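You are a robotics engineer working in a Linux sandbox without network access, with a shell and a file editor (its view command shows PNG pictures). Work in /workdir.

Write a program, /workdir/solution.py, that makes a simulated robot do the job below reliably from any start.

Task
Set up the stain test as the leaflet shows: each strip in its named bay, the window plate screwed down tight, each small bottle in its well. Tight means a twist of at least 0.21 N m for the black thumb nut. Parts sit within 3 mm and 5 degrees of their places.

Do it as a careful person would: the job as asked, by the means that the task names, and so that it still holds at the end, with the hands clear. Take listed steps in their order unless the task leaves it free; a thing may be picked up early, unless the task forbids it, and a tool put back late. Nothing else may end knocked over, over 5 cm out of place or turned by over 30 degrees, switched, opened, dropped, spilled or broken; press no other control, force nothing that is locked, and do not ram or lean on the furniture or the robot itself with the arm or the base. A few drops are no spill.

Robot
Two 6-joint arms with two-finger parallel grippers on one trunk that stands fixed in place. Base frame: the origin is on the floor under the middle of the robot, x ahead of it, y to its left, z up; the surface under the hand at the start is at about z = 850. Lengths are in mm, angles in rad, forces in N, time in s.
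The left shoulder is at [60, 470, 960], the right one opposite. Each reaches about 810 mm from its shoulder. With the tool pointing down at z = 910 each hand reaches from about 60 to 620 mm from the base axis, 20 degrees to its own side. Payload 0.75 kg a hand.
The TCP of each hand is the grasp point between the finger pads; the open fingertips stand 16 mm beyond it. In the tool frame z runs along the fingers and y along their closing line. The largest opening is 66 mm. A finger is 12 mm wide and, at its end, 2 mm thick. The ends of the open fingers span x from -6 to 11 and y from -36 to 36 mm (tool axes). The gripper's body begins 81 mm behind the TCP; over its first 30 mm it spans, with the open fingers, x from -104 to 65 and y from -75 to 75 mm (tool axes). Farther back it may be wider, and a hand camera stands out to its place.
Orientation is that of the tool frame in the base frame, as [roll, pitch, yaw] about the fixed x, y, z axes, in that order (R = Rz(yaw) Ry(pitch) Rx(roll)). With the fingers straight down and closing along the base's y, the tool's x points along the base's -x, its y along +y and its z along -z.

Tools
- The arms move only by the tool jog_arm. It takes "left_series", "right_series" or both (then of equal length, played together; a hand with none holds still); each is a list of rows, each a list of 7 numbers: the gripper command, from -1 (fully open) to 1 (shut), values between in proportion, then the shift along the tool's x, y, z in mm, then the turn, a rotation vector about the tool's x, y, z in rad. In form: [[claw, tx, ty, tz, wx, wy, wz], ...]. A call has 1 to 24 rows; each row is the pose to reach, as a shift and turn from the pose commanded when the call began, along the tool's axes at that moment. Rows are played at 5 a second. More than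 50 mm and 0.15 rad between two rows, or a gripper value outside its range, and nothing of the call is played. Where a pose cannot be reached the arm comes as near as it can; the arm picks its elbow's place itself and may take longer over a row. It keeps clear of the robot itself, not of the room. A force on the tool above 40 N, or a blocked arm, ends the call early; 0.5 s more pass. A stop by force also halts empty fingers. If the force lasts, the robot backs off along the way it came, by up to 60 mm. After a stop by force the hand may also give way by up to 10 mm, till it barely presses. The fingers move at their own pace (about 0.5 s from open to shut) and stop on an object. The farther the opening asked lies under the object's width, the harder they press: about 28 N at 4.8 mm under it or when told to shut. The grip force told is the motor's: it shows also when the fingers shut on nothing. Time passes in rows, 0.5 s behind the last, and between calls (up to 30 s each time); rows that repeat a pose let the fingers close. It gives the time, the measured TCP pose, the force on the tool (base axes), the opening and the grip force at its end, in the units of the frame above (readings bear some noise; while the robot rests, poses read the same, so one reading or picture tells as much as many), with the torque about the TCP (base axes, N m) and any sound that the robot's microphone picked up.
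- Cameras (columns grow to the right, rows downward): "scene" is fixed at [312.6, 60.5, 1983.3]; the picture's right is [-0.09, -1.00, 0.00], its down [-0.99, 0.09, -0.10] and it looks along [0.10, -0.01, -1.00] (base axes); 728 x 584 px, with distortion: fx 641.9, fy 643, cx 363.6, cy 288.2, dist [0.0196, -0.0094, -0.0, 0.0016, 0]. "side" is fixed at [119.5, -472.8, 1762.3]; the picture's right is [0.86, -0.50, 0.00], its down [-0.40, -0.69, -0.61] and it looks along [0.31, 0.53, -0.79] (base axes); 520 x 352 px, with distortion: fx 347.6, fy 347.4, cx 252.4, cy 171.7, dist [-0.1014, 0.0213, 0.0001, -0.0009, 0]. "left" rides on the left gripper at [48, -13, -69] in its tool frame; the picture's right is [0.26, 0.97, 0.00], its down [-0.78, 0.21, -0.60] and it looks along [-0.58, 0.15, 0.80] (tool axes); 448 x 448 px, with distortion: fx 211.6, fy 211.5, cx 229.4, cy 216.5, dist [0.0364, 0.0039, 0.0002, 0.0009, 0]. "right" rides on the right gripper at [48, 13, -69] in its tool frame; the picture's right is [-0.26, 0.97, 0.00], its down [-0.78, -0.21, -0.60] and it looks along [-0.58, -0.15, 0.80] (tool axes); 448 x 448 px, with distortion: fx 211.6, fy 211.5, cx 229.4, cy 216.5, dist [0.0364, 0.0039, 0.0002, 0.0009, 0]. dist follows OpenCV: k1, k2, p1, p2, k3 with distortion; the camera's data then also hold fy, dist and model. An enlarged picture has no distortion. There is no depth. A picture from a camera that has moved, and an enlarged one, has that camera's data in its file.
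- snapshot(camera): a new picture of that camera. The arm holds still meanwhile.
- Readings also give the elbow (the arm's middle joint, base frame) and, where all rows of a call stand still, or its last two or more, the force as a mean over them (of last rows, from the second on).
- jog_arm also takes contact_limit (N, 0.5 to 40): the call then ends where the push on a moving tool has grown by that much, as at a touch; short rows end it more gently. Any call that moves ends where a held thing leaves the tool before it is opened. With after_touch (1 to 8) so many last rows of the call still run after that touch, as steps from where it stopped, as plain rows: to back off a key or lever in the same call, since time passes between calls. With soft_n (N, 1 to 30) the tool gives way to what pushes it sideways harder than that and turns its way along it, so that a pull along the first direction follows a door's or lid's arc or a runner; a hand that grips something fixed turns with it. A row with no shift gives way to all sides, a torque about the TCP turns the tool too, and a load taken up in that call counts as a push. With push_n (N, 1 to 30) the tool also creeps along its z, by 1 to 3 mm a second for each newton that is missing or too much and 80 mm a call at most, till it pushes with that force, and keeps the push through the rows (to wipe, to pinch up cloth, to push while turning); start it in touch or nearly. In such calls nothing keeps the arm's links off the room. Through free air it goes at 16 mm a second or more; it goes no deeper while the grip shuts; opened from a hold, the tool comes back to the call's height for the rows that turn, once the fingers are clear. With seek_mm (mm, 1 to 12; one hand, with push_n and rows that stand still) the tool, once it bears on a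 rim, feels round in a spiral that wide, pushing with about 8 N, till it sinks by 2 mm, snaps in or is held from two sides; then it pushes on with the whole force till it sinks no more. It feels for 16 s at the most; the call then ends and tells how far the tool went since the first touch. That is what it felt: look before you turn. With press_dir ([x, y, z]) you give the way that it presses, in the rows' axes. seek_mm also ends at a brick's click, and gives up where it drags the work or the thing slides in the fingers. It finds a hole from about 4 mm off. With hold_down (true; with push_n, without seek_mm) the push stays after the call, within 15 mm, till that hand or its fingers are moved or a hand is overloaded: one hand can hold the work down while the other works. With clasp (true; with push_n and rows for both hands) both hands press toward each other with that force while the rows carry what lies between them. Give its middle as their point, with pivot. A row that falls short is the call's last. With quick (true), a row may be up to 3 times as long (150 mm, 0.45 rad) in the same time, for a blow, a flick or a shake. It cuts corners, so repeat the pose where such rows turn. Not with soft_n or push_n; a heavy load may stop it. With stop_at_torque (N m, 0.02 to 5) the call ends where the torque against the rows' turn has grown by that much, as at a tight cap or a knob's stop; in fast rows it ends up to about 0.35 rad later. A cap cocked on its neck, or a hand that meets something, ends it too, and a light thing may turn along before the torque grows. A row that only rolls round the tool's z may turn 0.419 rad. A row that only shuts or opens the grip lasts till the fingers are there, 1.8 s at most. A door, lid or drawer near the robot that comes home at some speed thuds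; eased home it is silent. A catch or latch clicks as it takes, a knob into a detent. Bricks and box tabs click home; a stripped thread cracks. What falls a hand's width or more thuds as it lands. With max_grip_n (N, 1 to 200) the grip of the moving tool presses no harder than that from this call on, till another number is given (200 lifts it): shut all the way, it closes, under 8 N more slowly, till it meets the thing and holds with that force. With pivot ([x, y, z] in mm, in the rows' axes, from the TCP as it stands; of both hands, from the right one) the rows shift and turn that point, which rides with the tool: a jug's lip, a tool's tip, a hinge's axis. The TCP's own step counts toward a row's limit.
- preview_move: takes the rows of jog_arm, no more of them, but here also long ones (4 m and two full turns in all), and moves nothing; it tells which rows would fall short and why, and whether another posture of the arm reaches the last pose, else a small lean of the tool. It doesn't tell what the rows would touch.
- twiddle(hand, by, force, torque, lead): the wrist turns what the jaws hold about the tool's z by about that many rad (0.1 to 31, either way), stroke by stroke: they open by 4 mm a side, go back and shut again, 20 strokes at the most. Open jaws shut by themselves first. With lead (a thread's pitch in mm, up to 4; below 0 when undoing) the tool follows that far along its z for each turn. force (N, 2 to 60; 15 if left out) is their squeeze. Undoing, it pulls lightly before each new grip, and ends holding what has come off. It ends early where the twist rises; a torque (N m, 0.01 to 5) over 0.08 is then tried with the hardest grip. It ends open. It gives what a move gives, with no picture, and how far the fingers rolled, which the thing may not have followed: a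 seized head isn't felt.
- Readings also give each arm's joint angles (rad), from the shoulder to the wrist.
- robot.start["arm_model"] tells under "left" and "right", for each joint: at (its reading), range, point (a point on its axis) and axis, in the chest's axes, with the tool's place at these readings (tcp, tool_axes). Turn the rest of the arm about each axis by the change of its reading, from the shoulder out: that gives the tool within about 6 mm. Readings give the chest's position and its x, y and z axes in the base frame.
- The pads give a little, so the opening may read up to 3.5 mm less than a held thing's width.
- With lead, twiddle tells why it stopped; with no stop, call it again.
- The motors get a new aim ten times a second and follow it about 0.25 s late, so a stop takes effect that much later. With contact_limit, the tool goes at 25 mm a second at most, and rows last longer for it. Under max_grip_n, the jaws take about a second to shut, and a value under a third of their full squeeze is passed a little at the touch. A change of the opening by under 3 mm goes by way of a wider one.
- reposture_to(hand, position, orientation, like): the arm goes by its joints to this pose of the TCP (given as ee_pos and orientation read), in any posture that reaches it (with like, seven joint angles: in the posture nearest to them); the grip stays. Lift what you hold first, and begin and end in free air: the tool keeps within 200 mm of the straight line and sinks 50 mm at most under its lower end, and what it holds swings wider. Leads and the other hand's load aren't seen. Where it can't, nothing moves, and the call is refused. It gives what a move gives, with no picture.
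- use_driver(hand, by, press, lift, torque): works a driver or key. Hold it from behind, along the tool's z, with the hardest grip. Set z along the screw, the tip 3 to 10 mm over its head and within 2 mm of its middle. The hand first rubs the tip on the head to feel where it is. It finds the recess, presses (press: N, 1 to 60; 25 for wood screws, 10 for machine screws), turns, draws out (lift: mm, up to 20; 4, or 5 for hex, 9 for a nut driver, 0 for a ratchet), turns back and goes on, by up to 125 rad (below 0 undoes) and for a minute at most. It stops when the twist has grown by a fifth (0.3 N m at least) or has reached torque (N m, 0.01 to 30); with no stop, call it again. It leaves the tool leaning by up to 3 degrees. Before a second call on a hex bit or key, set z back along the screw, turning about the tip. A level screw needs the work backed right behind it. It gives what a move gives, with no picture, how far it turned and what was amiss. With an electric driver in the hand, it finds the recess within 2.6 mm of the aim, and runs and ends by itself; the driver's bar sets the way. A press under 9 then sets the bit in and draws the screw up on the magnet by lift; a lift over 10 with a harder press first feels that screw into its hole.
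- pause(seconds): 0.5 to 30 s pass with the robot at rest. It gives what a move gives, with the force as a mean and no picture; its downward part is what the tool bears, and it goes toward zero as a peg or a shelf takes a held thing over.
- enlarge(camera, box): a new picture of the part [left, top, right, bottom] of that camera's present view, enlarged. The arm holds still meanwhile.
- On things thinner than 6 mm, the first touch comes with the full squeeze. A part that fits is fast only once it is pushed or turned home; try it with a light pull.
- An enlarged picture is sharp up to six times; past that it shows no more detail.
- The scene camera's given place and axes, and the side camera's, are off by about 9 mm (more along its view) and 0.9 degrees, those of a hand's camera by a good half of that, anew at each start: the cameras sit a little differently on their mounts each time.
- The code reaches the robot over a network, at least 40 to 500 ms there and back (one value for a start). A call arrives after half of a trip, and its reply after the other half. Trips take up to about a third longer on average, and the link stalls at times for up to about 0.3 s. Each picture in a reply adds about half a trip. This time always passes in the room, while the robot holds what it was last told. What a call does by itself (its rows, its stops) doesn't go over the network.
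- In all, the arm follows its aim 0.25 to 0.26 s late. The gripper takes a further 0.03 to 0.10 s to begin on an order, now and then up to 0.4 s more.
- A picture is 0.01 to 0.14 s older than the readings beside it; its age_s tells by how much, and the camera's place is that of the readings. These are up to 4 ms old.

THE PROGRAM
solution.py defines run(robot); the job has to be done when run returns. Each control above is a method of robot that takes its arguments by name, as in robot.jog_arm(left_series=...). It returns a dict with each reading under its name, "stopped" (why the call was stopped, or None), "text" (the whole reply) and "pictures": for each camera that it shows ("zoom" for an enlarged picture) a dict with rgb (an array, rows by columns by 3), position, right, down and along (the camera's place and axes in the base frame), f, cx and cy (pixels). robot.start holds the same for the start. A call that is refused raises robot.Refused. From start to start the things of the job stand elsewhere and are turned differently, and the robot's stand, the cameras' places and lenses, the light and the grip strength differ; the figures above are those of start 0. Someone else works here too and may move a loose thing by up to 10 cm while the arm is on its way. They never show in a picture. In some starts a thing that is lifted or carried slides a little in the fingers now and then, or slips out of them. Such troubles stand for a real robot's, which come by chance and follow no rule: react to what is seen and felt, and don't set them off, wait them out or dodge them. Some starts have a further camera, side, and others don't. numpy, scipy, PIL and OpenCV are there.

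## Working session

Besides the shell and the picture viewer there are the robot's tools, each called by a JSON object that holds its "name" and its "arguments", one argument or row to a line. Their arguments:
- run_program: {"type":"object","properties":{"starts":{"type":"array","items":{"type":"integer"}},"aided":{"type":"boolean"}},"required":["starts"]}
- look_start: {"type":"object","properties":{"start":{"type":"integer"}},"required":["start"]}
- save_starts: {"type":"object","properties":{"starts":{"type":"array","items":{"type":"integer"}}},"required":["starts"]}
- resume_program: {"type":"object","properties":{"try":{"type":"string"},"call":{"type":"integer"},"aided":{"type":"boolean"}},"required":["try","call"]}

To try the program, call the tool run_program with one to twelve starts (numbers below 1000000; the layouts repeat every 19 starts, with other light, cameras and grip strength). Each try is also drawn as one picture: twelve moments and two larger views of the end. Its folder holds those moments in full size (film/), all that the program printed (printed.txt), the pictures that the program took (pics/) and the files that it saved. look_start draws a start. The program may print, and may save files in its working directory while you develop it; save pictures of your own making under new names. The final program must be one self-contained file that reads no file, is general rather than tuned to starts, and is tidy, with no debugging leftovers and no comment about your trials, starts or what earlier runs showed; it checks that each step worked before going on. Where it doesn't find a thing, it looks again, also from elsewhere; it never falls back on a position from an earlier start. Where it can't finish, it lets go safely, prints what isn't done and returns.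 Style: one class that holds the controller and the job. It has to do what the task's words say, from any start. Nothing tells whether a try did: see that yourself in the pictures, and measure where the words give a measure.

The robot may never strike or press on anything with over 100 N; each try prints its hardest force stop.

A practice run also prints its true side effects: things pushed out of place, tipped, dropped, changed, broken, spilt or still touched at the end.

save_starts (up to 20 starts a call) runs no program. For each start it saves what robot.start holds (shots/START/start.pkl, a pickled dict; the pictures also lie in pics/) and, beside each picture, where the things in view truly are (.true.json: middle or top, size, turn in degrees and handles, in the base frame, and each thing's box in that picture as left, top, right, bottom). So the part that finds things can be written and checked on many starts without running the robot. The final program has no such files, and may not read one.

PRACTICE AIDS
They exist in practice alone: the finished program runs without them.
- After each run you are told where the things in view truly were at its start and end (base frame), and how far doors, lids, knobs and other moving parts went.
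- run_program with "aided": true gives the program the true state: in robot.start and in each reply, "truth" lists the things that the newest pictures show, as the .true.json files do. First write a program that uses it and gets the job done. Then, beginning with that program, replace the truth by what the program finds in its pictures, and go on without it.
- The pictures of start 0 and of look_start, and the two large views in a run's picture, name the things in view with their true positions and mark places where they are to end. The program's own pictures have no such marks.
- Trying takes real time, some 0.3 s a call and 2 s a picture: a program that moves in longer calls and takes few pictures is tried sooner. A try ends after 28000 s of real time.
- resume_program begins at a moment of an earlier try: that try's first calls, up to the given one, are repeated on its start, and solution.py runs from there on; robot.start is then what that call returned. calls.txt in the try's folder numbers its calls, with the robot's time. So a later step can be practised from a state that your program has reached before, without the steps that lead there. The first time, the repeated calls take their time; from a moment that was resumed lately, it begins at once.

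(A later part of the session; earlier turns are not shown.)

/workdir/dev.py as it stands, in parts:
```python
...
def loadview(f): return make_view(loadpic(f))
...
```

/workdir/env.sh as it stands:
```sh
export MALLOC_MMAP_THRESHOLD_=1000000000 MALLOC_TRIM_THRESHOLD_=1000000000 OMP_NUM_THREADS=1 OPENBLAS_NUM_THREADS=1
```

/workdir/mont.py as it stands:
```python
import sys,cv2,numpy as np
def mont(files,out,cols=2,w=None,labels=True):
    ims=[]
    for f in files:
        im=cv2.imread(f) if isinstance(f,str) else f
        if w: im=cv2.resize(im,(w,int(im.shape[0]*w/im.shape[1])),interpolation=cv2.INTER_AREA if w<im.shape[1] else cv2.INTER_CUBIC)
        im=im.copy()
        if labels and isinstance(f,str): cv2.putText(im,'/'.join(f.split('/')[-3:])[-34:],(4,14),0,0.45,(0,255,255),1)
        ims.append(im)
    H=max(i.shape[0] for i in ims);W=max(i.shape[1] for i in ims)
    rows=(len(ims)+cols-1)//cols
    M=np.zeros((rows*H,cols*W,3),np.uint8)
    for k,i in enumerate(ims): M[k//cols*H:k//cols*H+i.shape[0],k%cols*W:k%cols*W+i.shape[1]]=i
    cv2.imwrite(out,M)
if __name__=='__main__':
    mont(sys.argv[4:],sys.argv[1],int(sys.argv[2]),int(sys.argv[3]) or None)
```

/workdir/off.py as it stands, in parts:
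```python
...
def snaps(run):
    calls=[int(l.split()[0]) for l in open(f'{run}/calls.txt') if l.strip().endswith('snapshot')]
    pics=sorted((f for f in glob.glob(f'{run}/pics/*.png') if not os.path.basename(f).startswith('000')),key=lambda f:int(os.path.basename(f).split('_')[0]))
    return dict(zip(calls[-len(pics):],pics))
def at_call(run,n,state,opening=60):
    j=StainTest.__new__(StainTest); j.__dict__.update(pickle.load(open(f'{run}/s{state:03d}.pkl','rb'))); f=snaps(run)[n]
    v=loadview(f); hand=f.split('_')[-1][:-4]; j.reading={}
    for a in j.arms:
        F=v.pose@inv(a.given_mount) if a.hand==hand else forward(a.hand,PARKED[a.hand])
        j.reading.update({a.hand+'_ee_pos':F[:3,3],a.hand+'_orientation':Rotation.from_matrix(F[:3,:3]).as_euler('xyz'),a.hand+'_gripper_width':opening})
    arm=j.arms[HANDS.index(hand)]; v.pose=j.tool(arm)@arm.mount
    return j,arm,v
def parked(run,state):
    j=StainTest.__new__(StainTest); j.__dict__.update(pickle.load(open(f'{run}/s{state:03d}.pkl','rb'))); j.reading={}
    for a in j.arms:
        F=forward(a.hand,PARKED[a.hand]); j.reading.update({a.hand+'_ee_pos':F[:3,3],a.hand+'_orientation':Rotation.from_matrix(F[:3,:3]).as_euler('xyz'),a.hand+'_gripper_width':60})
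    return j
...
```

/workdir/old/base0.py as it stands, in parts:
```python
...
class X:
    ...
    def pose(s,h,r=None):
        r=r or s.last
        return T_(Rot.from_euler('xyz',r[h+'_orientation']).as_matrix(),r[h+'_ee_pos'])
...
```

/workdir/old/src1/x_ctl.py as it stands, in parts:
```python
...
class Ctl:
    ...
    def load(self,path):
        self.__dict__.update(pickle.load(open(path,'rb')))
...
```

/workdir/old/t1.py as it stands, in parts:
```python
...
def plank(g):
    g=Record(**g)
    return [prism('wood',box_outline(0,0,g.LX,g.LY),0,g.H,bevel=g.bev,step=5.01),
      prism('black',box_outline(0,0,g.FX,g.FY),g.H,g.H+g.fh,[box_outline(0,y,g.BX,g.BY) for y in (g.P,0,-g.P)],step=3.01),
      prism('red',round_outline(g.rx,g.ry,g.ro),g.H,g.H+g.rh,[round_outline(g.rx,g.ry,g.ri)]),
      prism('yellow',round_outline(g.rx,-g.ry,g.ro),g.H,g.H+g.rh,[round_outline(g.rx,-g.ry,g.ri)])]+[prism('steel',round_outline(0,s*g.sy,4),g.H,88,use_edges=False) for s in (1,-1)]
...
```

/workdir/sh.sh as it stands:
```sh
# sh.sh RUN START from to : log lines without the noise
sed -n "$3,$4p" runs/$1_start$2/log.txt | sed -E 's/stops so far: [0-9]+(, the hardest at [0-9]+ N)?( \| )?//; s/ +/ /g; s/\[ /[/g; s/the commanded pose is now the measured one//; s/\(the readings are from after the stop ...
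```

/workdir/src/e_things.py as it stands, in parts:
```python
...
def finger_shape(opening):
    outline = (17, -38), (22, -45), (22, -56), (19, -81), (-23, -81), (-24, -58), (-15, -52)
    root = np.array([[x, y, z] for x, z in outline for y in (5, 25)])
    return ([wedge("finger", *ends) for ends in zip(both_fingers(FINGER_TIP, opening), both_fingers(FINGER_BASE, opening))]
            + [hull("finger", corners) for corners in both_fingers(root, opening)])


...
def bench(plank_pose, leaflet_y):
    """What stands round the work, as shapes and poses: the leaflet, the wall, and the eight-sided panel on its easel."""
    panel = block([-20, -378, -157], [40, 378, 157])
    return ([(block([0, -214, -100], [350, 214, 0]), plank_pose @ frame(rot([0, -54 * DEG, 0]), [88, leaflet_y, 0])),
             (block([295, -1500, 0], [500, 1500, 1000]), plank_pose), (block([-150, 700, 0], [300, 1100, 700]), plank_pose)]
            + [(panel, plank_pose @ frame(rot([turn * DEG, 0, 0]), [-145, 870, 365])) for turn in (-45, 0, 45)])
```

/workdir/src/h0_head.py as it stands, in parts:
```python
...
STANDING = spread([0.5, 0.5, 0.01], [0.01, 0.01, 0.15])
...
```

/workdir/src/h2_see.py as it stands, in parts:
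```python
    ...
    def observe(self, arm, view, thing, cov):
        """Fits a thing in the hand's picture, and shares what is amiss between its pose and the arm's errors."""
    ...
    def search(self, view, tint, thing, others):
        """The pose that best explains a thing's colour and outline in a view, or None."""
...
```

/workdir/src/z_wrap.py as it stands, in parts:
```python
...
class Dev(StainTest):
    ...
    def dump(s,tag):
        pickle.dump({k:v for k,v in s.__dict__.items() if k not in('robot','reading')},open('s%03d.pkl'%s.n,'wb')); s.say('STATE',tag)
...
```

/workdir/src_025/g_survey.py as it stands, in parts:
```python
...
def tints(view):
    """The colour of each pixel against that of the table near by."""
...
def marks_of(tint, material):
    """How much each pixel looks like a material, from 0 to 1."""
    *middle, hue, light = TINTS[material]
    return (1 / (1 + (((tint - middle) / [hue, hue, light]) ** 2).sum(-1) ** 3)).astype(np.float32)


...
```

View /workdir/v/a.png

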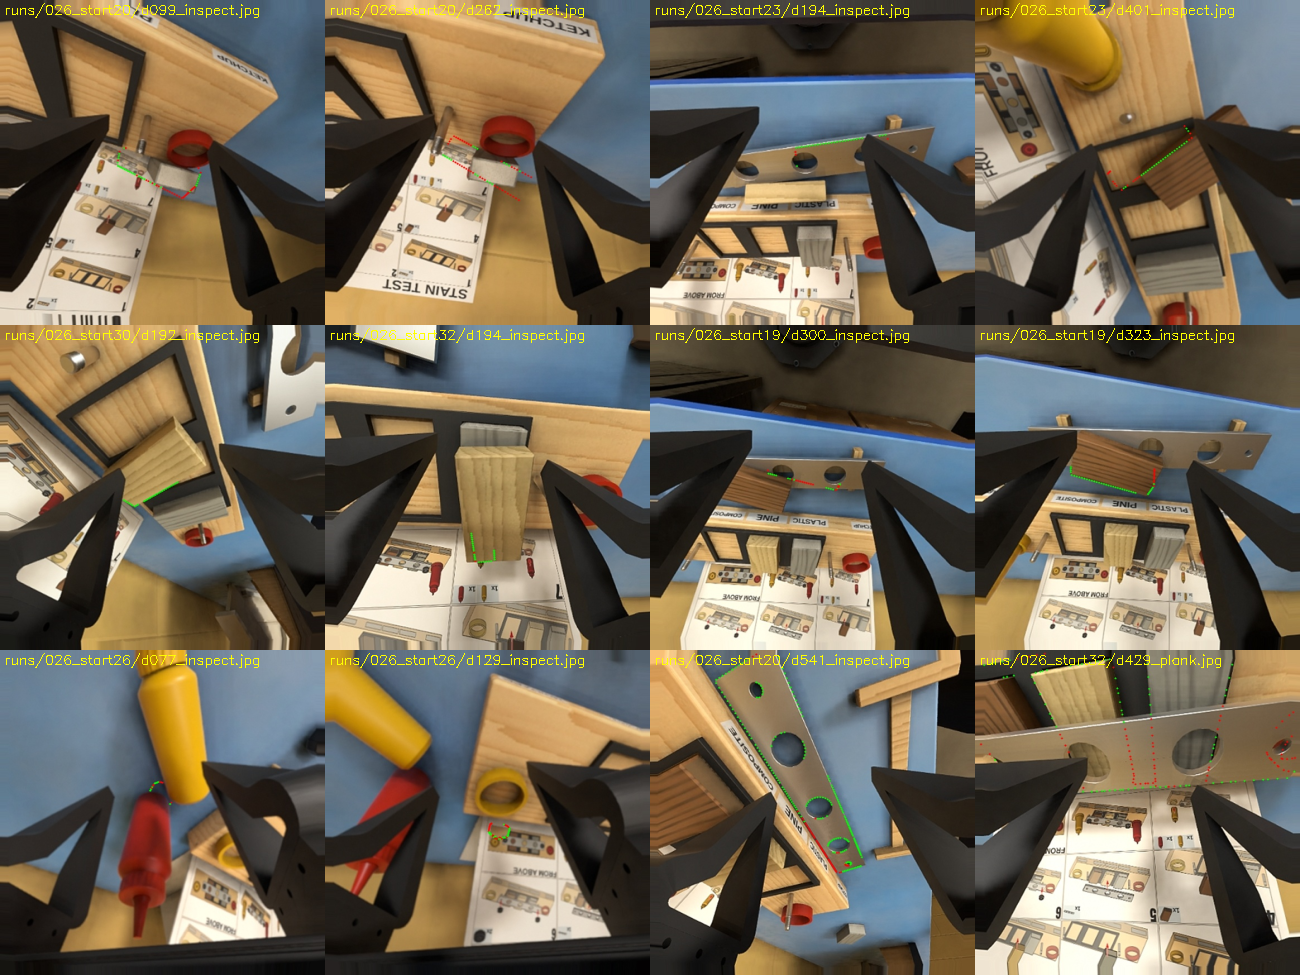

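```bash
cd /workdir; W=190 sh sh.sh 026 26 350 385; echo; grep -B7 -A3 'passed its limit' runs/025_start0/log.txt | cut -c1-330
```

```text
#551 t880 PLAN thumb nut None 1.0s
#552 t880 STATE survey
#552 t880 PLAN thumb nut None 1.1s
#553 t880 STATE survey
#553 t880 PLAN thumb nut None 1.1s
#554 t880 STATE survey
#554 t880 PLAN thumb nut None 1.0s
#555 t880 STATE survey
#555 t880 PLAN thumb nut None 1.0s
Trying again: the thumb nut does not sit in its place.
#557 t894 STATE survey
#558 t894 STATE survey
#558 t894 PLAN thumb nut None 1.1s
#559 t894 STATE survey
#559 t894 PLAN thumb nut None 1.2s
#560 t894 STATE survey
#560 t894 PLAN thumb nut None 1.0s
#561 t894 STATE survey
#561 t894 PLAN thumb nut None 1.1s
#562 t894 STATE survey
#562 t894 PLAN thumb nut None 1.2s
#563 t894 STATE survey
#563 t894 PLAN thumb nut None 1.2s
#564 t894 STATE survey
#564 t894 PLAN thumb nut None 1.1s
#565 t894 STATE survey
#565 t894 PLAN thumb nut None 1.3s
#566 t894 STATE survey
#566 t894 PLAN thumb nut None 1.1s
Trying again: the thumb nut does not sit in its place.
#568 t914 STATE survey
#569 t914 STATE survey
#569 t914 PLAN thumb nut None 1.0s
#570 t914 STATE survey
#570 t914 PLAN thumb nut None 1.1s
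#571 t914 STATE survey

#167 t229  PLAN composite strip right n1 c4.0 lean 30 off -0 to [523.2 -52.  890. ] 0.1s
#169 t235  swing right 3 miss [ -2  -8  19  -3 -15   0]
#170 t235  load [-0.1 -0.1 -0.1  0.   0.1 -0. ] sh0.84 n56 
#172 t238  settle 2 [ 0.6  0.2  2.4  0.1 -0.4  0.1] bias [  0 -34   2  -3  -3   3]
#173 t238  see plank [ 2.   0.3  0.2 -0.4 -0.1 -0.4] sh0.94 n54 
#173 t238  load [ 0.  -0.  -0.   0.  -0.1  0. ] sh0.90 n49 
#177 t242  settle 4 [ 0.3 -0.4  2.3  0.2 -0.   0. ] bias [ -2 -31  -6  -2  -2   0]
#179 t246     | stopped in row 9 (right hand): the force on the tool passed its limit at 40 N (the readings are from after the stop); the commanded pose is now the measured one
Trying again: the right arm was stopped: stopped in row 9 (right hand): the force on the tool passed its limit at 40 N (the readings are from after the stop); the commanded pose is now the measured one.
#183 t250  PLAN composite strip right n1 c4.4 lean 30 off -0 to [523.3 -51.9 890. ] 0.0s
#185 t254  swing right 4 miss [ 3  8 -4  2 -1 -6]
#186 t254  load [-0.4 -0.   0.3  0.2 -3.2  0.3] sh0.85 n53 
```

```bash
cd /workdir; W=150 sh sh.sh 026 20 541 600 | grep -v 'swing\|STATE' | head -40; cat sh.sh
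```

```text
#770 t1406 load [-0.1 -0.1 -0.1 0.1 -0.1 -0. ] sh0.94 n39 
#770 t1406 PLAN thumb nut right n1 c8.0 lean 45 off 1 to [488.4 76.6 930. ] 0.0s
#778 t1419 load [-0.1 -0.1 -0.1 0. -0.1 -0. ] sh0.93 n39 
#780 t1421 settle 2 [0.1 -1.2 8.2 0.5 -0.6 -0.3] bias [1 -31 -5 -2 -3 3]
#787 t1425 see plank [-0.8 0.4 0.7 0.1 0.1 0. ] sh0.93 n198 
#787 t1425 load [-0.1 -0. 0. 0. -0. -0. ] sh0.94 n39 
#792 t1430 settle 5 [-0.2 -0.5 -1.2 -0.2 0.3 0.1] bias [-1 -34 -3 -1 -5 -4]
#803 t1442 see plank [0.2 -0.5 0.6 -0.1 -0. -0. ] sh0.93 n208 
#803 t1442 load [-0.1 -0.1 0.1 0.2 -0.3 -0. ] sh0.95 n35 
#803 t1442 MISFIT thumb n 0.1 0.3 TRUE [0, 125, 90] y90 t0
#805 t1444 grip 40.43380852144492 40.6 0.0
#811 t1449 see plank [-0.9 0.2 -0. 0. 0.1 0.1] sh0.92 n163 
#811 t1449 MISFIT thumb n 0.4 0.2 TRUE [0, 125, 90] y90 t0
#811 t1449 SEAT 1 thumb nut True [0.1 0. 0.5 -0.2 0.1 0.4] sh1.00 n37 1.00 0.33 0.77 0.66 0.45 0.45 1.00 TRUE [0, 125, 90] y90 t0
#815 t1455 PLAN ketchup bottle right n2 c14.8 lean 35 off 0 to [296. 141. 850.] 1.1s
#818 t1469 see ketchup [2.3 -0.9 -0.9 -0.1 -0.2 0. ] sh0.99 n99 
#821 t1473 settle 3 [1.9 0. -2.8 -0.5 0.5 0.1] bias [-3 -19 -6 1 -1 -6]
#823 t1476 settle 2 [-0.9 -0.5 -0.6 -0. -0.1 0.2] bias [-1 -19 -1 -2 -4 0]
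#824 t1476 see ketchup [-0.9 -0.5 1.9 -0.1 -0.5 0. ] sh0.90 n103 
#825 t1478 grip 0 44.0 33.3
#828 t1480 load [0.1 -0.2 -0.1 -0.2 -0.2 -0.1] sh0.94 n89 
#828 t1480 PLAN ketchup bottle right n2 c12.8 lean 34 off 2 to [296. 141. 850.] 0.6s
#830 t1486 DROP ketchup bottle [310.3 102.3 932.9] 1
Trying again: the ketchup bottle has slipped out of the fingers.
#836 t1496 grip 12.2 12.1 0.1
#841 t1503 TRACK ketchup bottle
#844 t1511 see plank [0.6 -1.6 2. -0.2 -0.1 -0.1] sh0.98 n202 
#847 t1516 see plank [0.5 -0.7 1.3 -0. -0.2 -0. ] sh0.93 n152 
#849 t1521 INSPECT ketchup bottle 2 at [312.4 121.6 872.2] -> (array([312. , 124.5, 871.1]), 84, 90) sh0.84 1.2s
#849 t1521 MISFIT ketchup 196.4 3.3 TRUE [-167, 243, 22] y-7 t90
#849 t1521 TRACKED ketchup bottle False TRUE [-167, 243, 22] y-7 t90
#849 t1521 PLAN ketchup bottle left n1 c8.8 lean 45 off 0 to [508.1 136.4 890. ] 0.1s
#853 t1530 see ketchup [-0.4 -0.6 -1.2 0.1 -0. -0.4] sh0.87 n105 
#856 t1534 settle 3 [0.3 0.5 -1.4 0. 0.2 0.4] bias [-1 -20 -6 2 -1 -4]
#857 t1536 settle 1 [0.7 -0.3 -0.5 -0.3 0.1 0.4] bias [0 -18 -4 -7 -2 0]
#858 t1536 see ketchup [0.5 0.8 1. -0.2 0. 0. ] sh0.89 n105 
#859 t1537 grip 0 43.7 33.3
#862 t1540 load [-0.3 -0.2 -0.1 0.2 -0.2 0.5] sh0.89 n85 
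#862 t1540 PLAN ketchup bottle left n1 c5.3 lean 45 off 1 to [508.1 136.4 890. ] 0.1s
#866 t1548 load [-0.2 -0.1 -0. -0.2 0.1 -0.1] sh0.89 n83 
# sh.sh RUN START from to : log lines without the noise
sed -n "$3,$4p" runs/$1_start$2/log.txt | sed -E 's/stops so far: [0-9]+(, the hardest at [0-9]+ N)?( \| )?//; s/ +/ /g; s/\[ /[/g; s/the commanded pose is now the measured one//; s/\(the readings are from after the stop\)//' | grep -vE '^#[0-9]+ t[0-9]+ \| *$' | cut -c1-${W:-200}
```

```bash
cd /workdir; cat > sc.sh <<'E'
# sc.sh RUN START fromCall toCall : log lines by call number
awk -v a=$3 -v b=$4 '/^#/{n=substr($1,2)+0} n>=a&&n<=b' runs/$1_start$2/log.txt | sed -E 's/ +/ /g; s/\[ /[/g; s/the commanded pose is now the measured one//; s/\(the readings are from after the stop\)//' | grep -v 'STATE' | cut -c1-${W:-150}
E
sh sc.sh 026 26 362 398 | grep -v swing; echo; sh sc.sh 026 20 566 585; sed -n '178,181p' runs/025_start0/calls.txt | cut -c1-200; ls runs/025_start0/ | grep -v '^[ds][0-9]'
```

```text
#363 t609 load [3.3 -0. 9.8 -0. 5.1 0. ] sh0.61 n43 
#365 t612 settle 2 [0.7 0.2 -0.6 -0.6 0. -0.2] bias [1 -27 -21 -4 0 -1]
#366 t612 see plank [-0. -0.2 -0.2 -0.2 0.2 -0.1] sh0.83 n83 
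#366 t612 load [13. 0.2 -10.3 0.2 -4.5 -0.1] sh0.49 n35 
#367 t614 settle 1 [0.4 -0.4 -1.7 -0.5 0.2 -0.2] bias [1 -20 -32 -5 11 -3]
#369 t618 | stopped in row 5 (right hand): the force on the tool passed its limit at 40 N ; 
Trying again: the right arm was stopped: stopped in row 5 (right hand): the force on the tool passed its limit at 40 N ; .
#373 t623 PLAN composite strip right n1 c5.0 lean 30 off 1 to [532.3 -31.8 890. ] 0.0s
#376 t625 load [13.5 0.2 -9.4 0.1 -3.9 -0. ] sh0.39 n31 
#378 t628 settle 2 [-0.1 -1.3 -1.5 -0.2 0.3 0.1] bias [-2 -26 -18 -1 1 -7]
#379 t628 see plank [0.7 0.7 0.2 0. 0. 0.1] sh0.87 n86 
#379 t628 load [8.3 0.1 -8.8 0.1 1.3 0. ] sh0.27 n21 
#380 t630 settle 1 [-0. -0.1 1.9 -0.2 -0.2 -0.3] bias [-1 -24 -26 -5 10 -5]
#382 t634 | stopped in row 6 (right hand): the force on the tool passed its limit at 40 N ; 
Trying again: the right arm was stopped: stopped in row 6 (right hand): the force on the tool passed its limit at 40 N ; .
#386 t639 PLAN composite strip right n1 c5.0 lean 30 off 1 to [532.5 -31.6 890. ] 0.1s
#389 t642 load [0.5 -0. 0. 0.1 -1. 0.1] sh0.78 n64 
#391 t644 settle 2 [-0.4 -1.2 -1.7 -0.2 -0. 0. ] bias [-1 -29 -10 -6 1 -1]
#392 t644 see plank [0.3 0.3 0. -0.1 0. -0. ] sh0.89 n90 
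#392 t644 load [10.5 0.2 -9.7 0.1 -6. -0. ] sh0.41 n29 
#393 t646 settle 1 [-1. 0.4 1.4 0.2 -0.1 0.1] bias [0 -35 -2 -6 -4 1]
#398 t655 see plank [0.5 0.1 0. 0.1 0.1 -0.1] sh0.79 n47 
#398 t655 load [-0.3 -0.1 0.3 0.1 -0.6 0.1] sh0.89 n58 
#398 t655 MISFIT composi 0.3 -0.4 TRUE [1, -74, 53] y90 t0

#568 t1008 swing right 1 miss [0 15 -3 2 3 -5]
#569 t1008 PLAN window plate None 0.4s
#570 t1008 PLAN window plate None 0.4s
#571 t1008 PLAN window plate None 0.5s
#572 t1008 PLAN window plate None 0.5s
#573 t1008 PLAN window plate None 0.4s
#574 t1008 PLAN window plate None 0.5s
#575 t1008 PLAN window plate None 0.4s
#576 t1008 search window (array([386.5, -46.4, 864. ]), 90, 0) sh0.53
#576 t1008 PLAN window plate right n2 c50.8 lean -10 off -0 to [527. -468. 850.] 1.2s
#579 t1048 swing right 1 miss [-2 -4 -5 5 0 2]
#580 t1048 see window [4.4 4.1 -1.2 0.3 -0.1 -0.2] sh0.73 n165 
#580 t1048 PLAN window plate None 0.5s
Trying again: the window plate does not sit in its place.
178 243.2 s jog_arm
179 245.5 s jog_arm
180 247.0 s pause
181 247.8 s reposture_to
calls.txt
film
film.png
log.txt
pics
printed.txt
solution.py
```

```bash
cd /workdir; . ./env.sh; cat > mkcases.py <<'E'
# gather drop cases from logs of a run into cases/*.pkl
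from off import *
import re,sys
os.makedirs('cases',exist_ok=True)
for run in sys.argv[1:]:
    L=open(run+'/log.txt').read().split('\n'); S=snaps(run); seen=set(); i=0
    for i,l in enumerate(L):
        m=re.match(r'#(\d+) t\d+ +TRACK (.*)',l)
        if not m: continue
        n,name=int(m[1]),m[2]
        if n>1000: break
        end=next((k for k in range(i+1,len(L)) if ' TRACKED ' in L[k]),None)
        if end is None: break
        tr=None
        for k in range(end,len(L)):
            if 'DROP' in L[k] or 'grip 0 ' in L[k]: break
            t=re.search(r'TRACKED %s \w+ TRUE (\[.*\]) y(-?\d+) t(\d+)'%name,L[k])
            if t: tr=(eval(t[1]),int(t[2]),int(t[3])); break
        if tr is None or (name,tuple(np.array(tr[0])//6)) in seen: continue
        seen.add((name,tuple(np.array(tr[0])//6)))
        j=parked(run,n); scene=max(k for k,f in S.items() if k<=n and 'scene' in f)
        v=loadview(S[scene]); v.pose=j.camera_fixes['scene']@v.pose
        true=np.r_[j.plank.pose[:2,3],850]+tr[0]; last=n; views=None
        for k in range(i+1,end):
            m=re.match(r'#(\d+) t\d+ +INSPECT .* at (\[[^\]]*\])',L[k])
            if not m: continue
            at=np.array(m[2][1:-1].split(),float); c=int(m[1])
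            if norm(at[:2]-true[:2])<90 and views is None:
                views=[]
                for q in sorted(S):
                    if last<q<=c and ('left' in S[q] or 'right' in S[q]):
                        jj,arm,w=at_call(run,q,n,66); w.riders=[(finger_shape(66),inv(arm.mount))]
                        th=next(t for t in jj.loose if t.name==name and (t.doubtful or 'nut' not in name or not any(x.doubtful for x in jj.nuts))); th.pose=None
                        for a in jj.arms: a.load=None
                        jj.observe(arm,w,jj.plank,STANDING); views.append(w)
                views=views[-2:]
            last=c
        idx=next(k for k,t in enumerate(j.loose) if t.name==name and (t.doubtful or 'nut' not in name or not any(x.doubtful for x in j.nuts)))
        for w in (views or [])+[v,j.last_sight]:
            if w is not None: w.smooth=None
        d=dict(poses=[t.pose for t in j.loose],mounted=[t.mounted for t in j.loose],plank=j.plank.pose,rest=j.rest.pose,bench=j.bench[0][1],bare=j.bare.astype(np.float32),before=j.last_sight,scene=v,views=views,idx=idx,true=(true,tr[1],tr[2]))
        pickle.dump(d,open('cases/%s_%03d.pkl'%(run.split('/')[-1],n),'wb')); print(run,n,name,tr,None if views is None else len(views))
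E
python mkcases.py runs/026_start{19,20,23,26,30,32} runs/025_start{6,8,10,12,14,16,17}
```

```text
runs/026_start19 57 mustard bottle ([-55, -276, 70], 32, 0) None
runs/026_start19 160 plastic strip ([26, 183, 69], -102, 0) 2
runs/026_start19 292 composite strip ([-148, -14, 34], -12, 0) 1
runs/026_start19 347 composite strip ([-157, -11, 34], -24, 0) 1
runs/026_start19 444 window plate ([-145, 8, 18], -87, 0) 1
runs/026_start19 519 thumb nut ([-64, -164, 110], 155, 2) 1
runs/026_start19 589 thumb nut ([-91, -94, 9], -136, 180) 0
runs/026_start19 684 ketchup bottle ([-158, -193, 22], -90, 90) 0
runs/026_start19 712 ketchup bottle ([-189, -122, 22], -120, 90) 0
runs/026_start19 736 ketchup bottle ([-177, -95, 22], -120, 90) 0
runs/026_start20 91 plastic strip ([74, 178, 54], 91, 36) 2
runs/026_start20 254 plastic strip ([74, 178, 53], 91, 36) 2
runs/026_start20 533 window plate ([-99, 7, 4], -90, 0) 2
runs/026_start20 841 ketchup bottle ([-167, 243, 22], -7, 90) 1
runs/026_start23 91 plastic strip ([94, 259, 12], 89, 0) 2
runs/026_start23 186 pine strip ([-98, 40, 25], -179, 36) 2
runs/026_start23 230 window plate ([-161, 66, 18], -82, 0) 1
runs/026_start23 323 composite strip ([-173, 384, 12], -138, 0) 1
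runs/026_start23 384 composite strip ([-53, -65, 59], -70, 0) 1
runs/026_start26 61 mustard bottle ([-31, -331, 22], -36, 90) 2
runs/026_start26 69 thumb nut ([-75, -349, 9], 5, 0) 2
runs/026_start26 266 pine strip ([-136, 255, 12], 11, 180) 2
runs/026_start26 342 composite strip ([-162, 27, 34], -174, 0) 1
runs/026_start26 481 ketchup bottle ([-69, -321, 22], 115, 90) 1
runs/026_start30 57 mustard bottle ([-53, -309, 70], -25, 0) 2
runs/026_start30 150 pine strip ([-40, 421, 12], -127, 0) 2
runs/026_start30 184 pine strip ([10, -28, 59], -77, 180) 1
runs/026_start32 94 plastic strip ([98, 323, 12], -48, 0) 2
runs/026_start32 118 plastic strip ([161, 267, 12], -48, 0) 2
runs/026_start32 186 pine strip ([13, 78, 78], -86, 0) 2Traceback (most recent call last):
  File "/workdir/mkcases.py", line 35, in <module>
    jj.observe(arm,w,jj.plank,STANDING); views.append(w)
    ~~~~~~~~~~^^^^^^^^^^^^^^^^^^^^^^^^^
  File "/tmp/all_9316.py", line 1188, in observe
    found = fit([view], [(part.shape, part.pose) for part in parts], self.backdrop(*parts), centre, both)
  File "/tmp/all_9316.py", line 428, in fit
    first = samples_at(best.twist)
  File "/tmp/all_9316.py", line 422, in samples_at
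    s = outline_samples(view, moved(D), others)
                              ~~~~~^^^
  File "/tmp/all_9316.py", line 417, in <lambda>
    moved = lambda D: [(shape, D @ pose) for shape, pose in bodies]
                               ~~^~~~~~
ValueError: matmul: Input operand 1 does not have enough dimensions (has 0, gufunc core with signature (n?,k),(k,m?)->(n?,m?) requires 1)
```

```bash
cd /workdir; . ./env.sh; cat > t22.py <<'E'
from dev import *
import sys
rows=[]
for c,mat in [('026_start19_160','plastic'),('026_start20_091','plastic'),('026_start23_186','pine'),('026_start32_186','pine'),('026_start23_384','composite'),('026_start19_519','black'),('026_start20_533','metal'),('026_start19_292','composite')]:
    d=pickle.load(open(f'cases/{c}.pkl','rb')); v=d['views'][-1]; v.smooth=cv2.GaussianBlur(v.rgb.astype(np.float32),(0,0),.8)
    t=tints(v); m=marks_of(t,mat)
    hue=np.dstack([np.clip(128+(t[...,1]+.45)*300,0,255),np.clip(128+t[...,2]*100,0,255),np.clip(128+(t[...,0]-.45)*400,0,255)]).astype(np.uint8)
    rows.append(np.hstack([v.rgb[...,::-1],cv2.cvtColor((m*255).astype(np.uint8),cv2.COLOR_GRAY2BGR)]))
cv2.imwrite('v/a.png',cv2.resize(np.vstack([np.hstack(rows[i:i+2]) for i in range(0,8,2)]),None,fx=.7,fy=.7,interpolation=cv2.INTER_AREA))
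E
python t22.py
```

```text
(no output)
```

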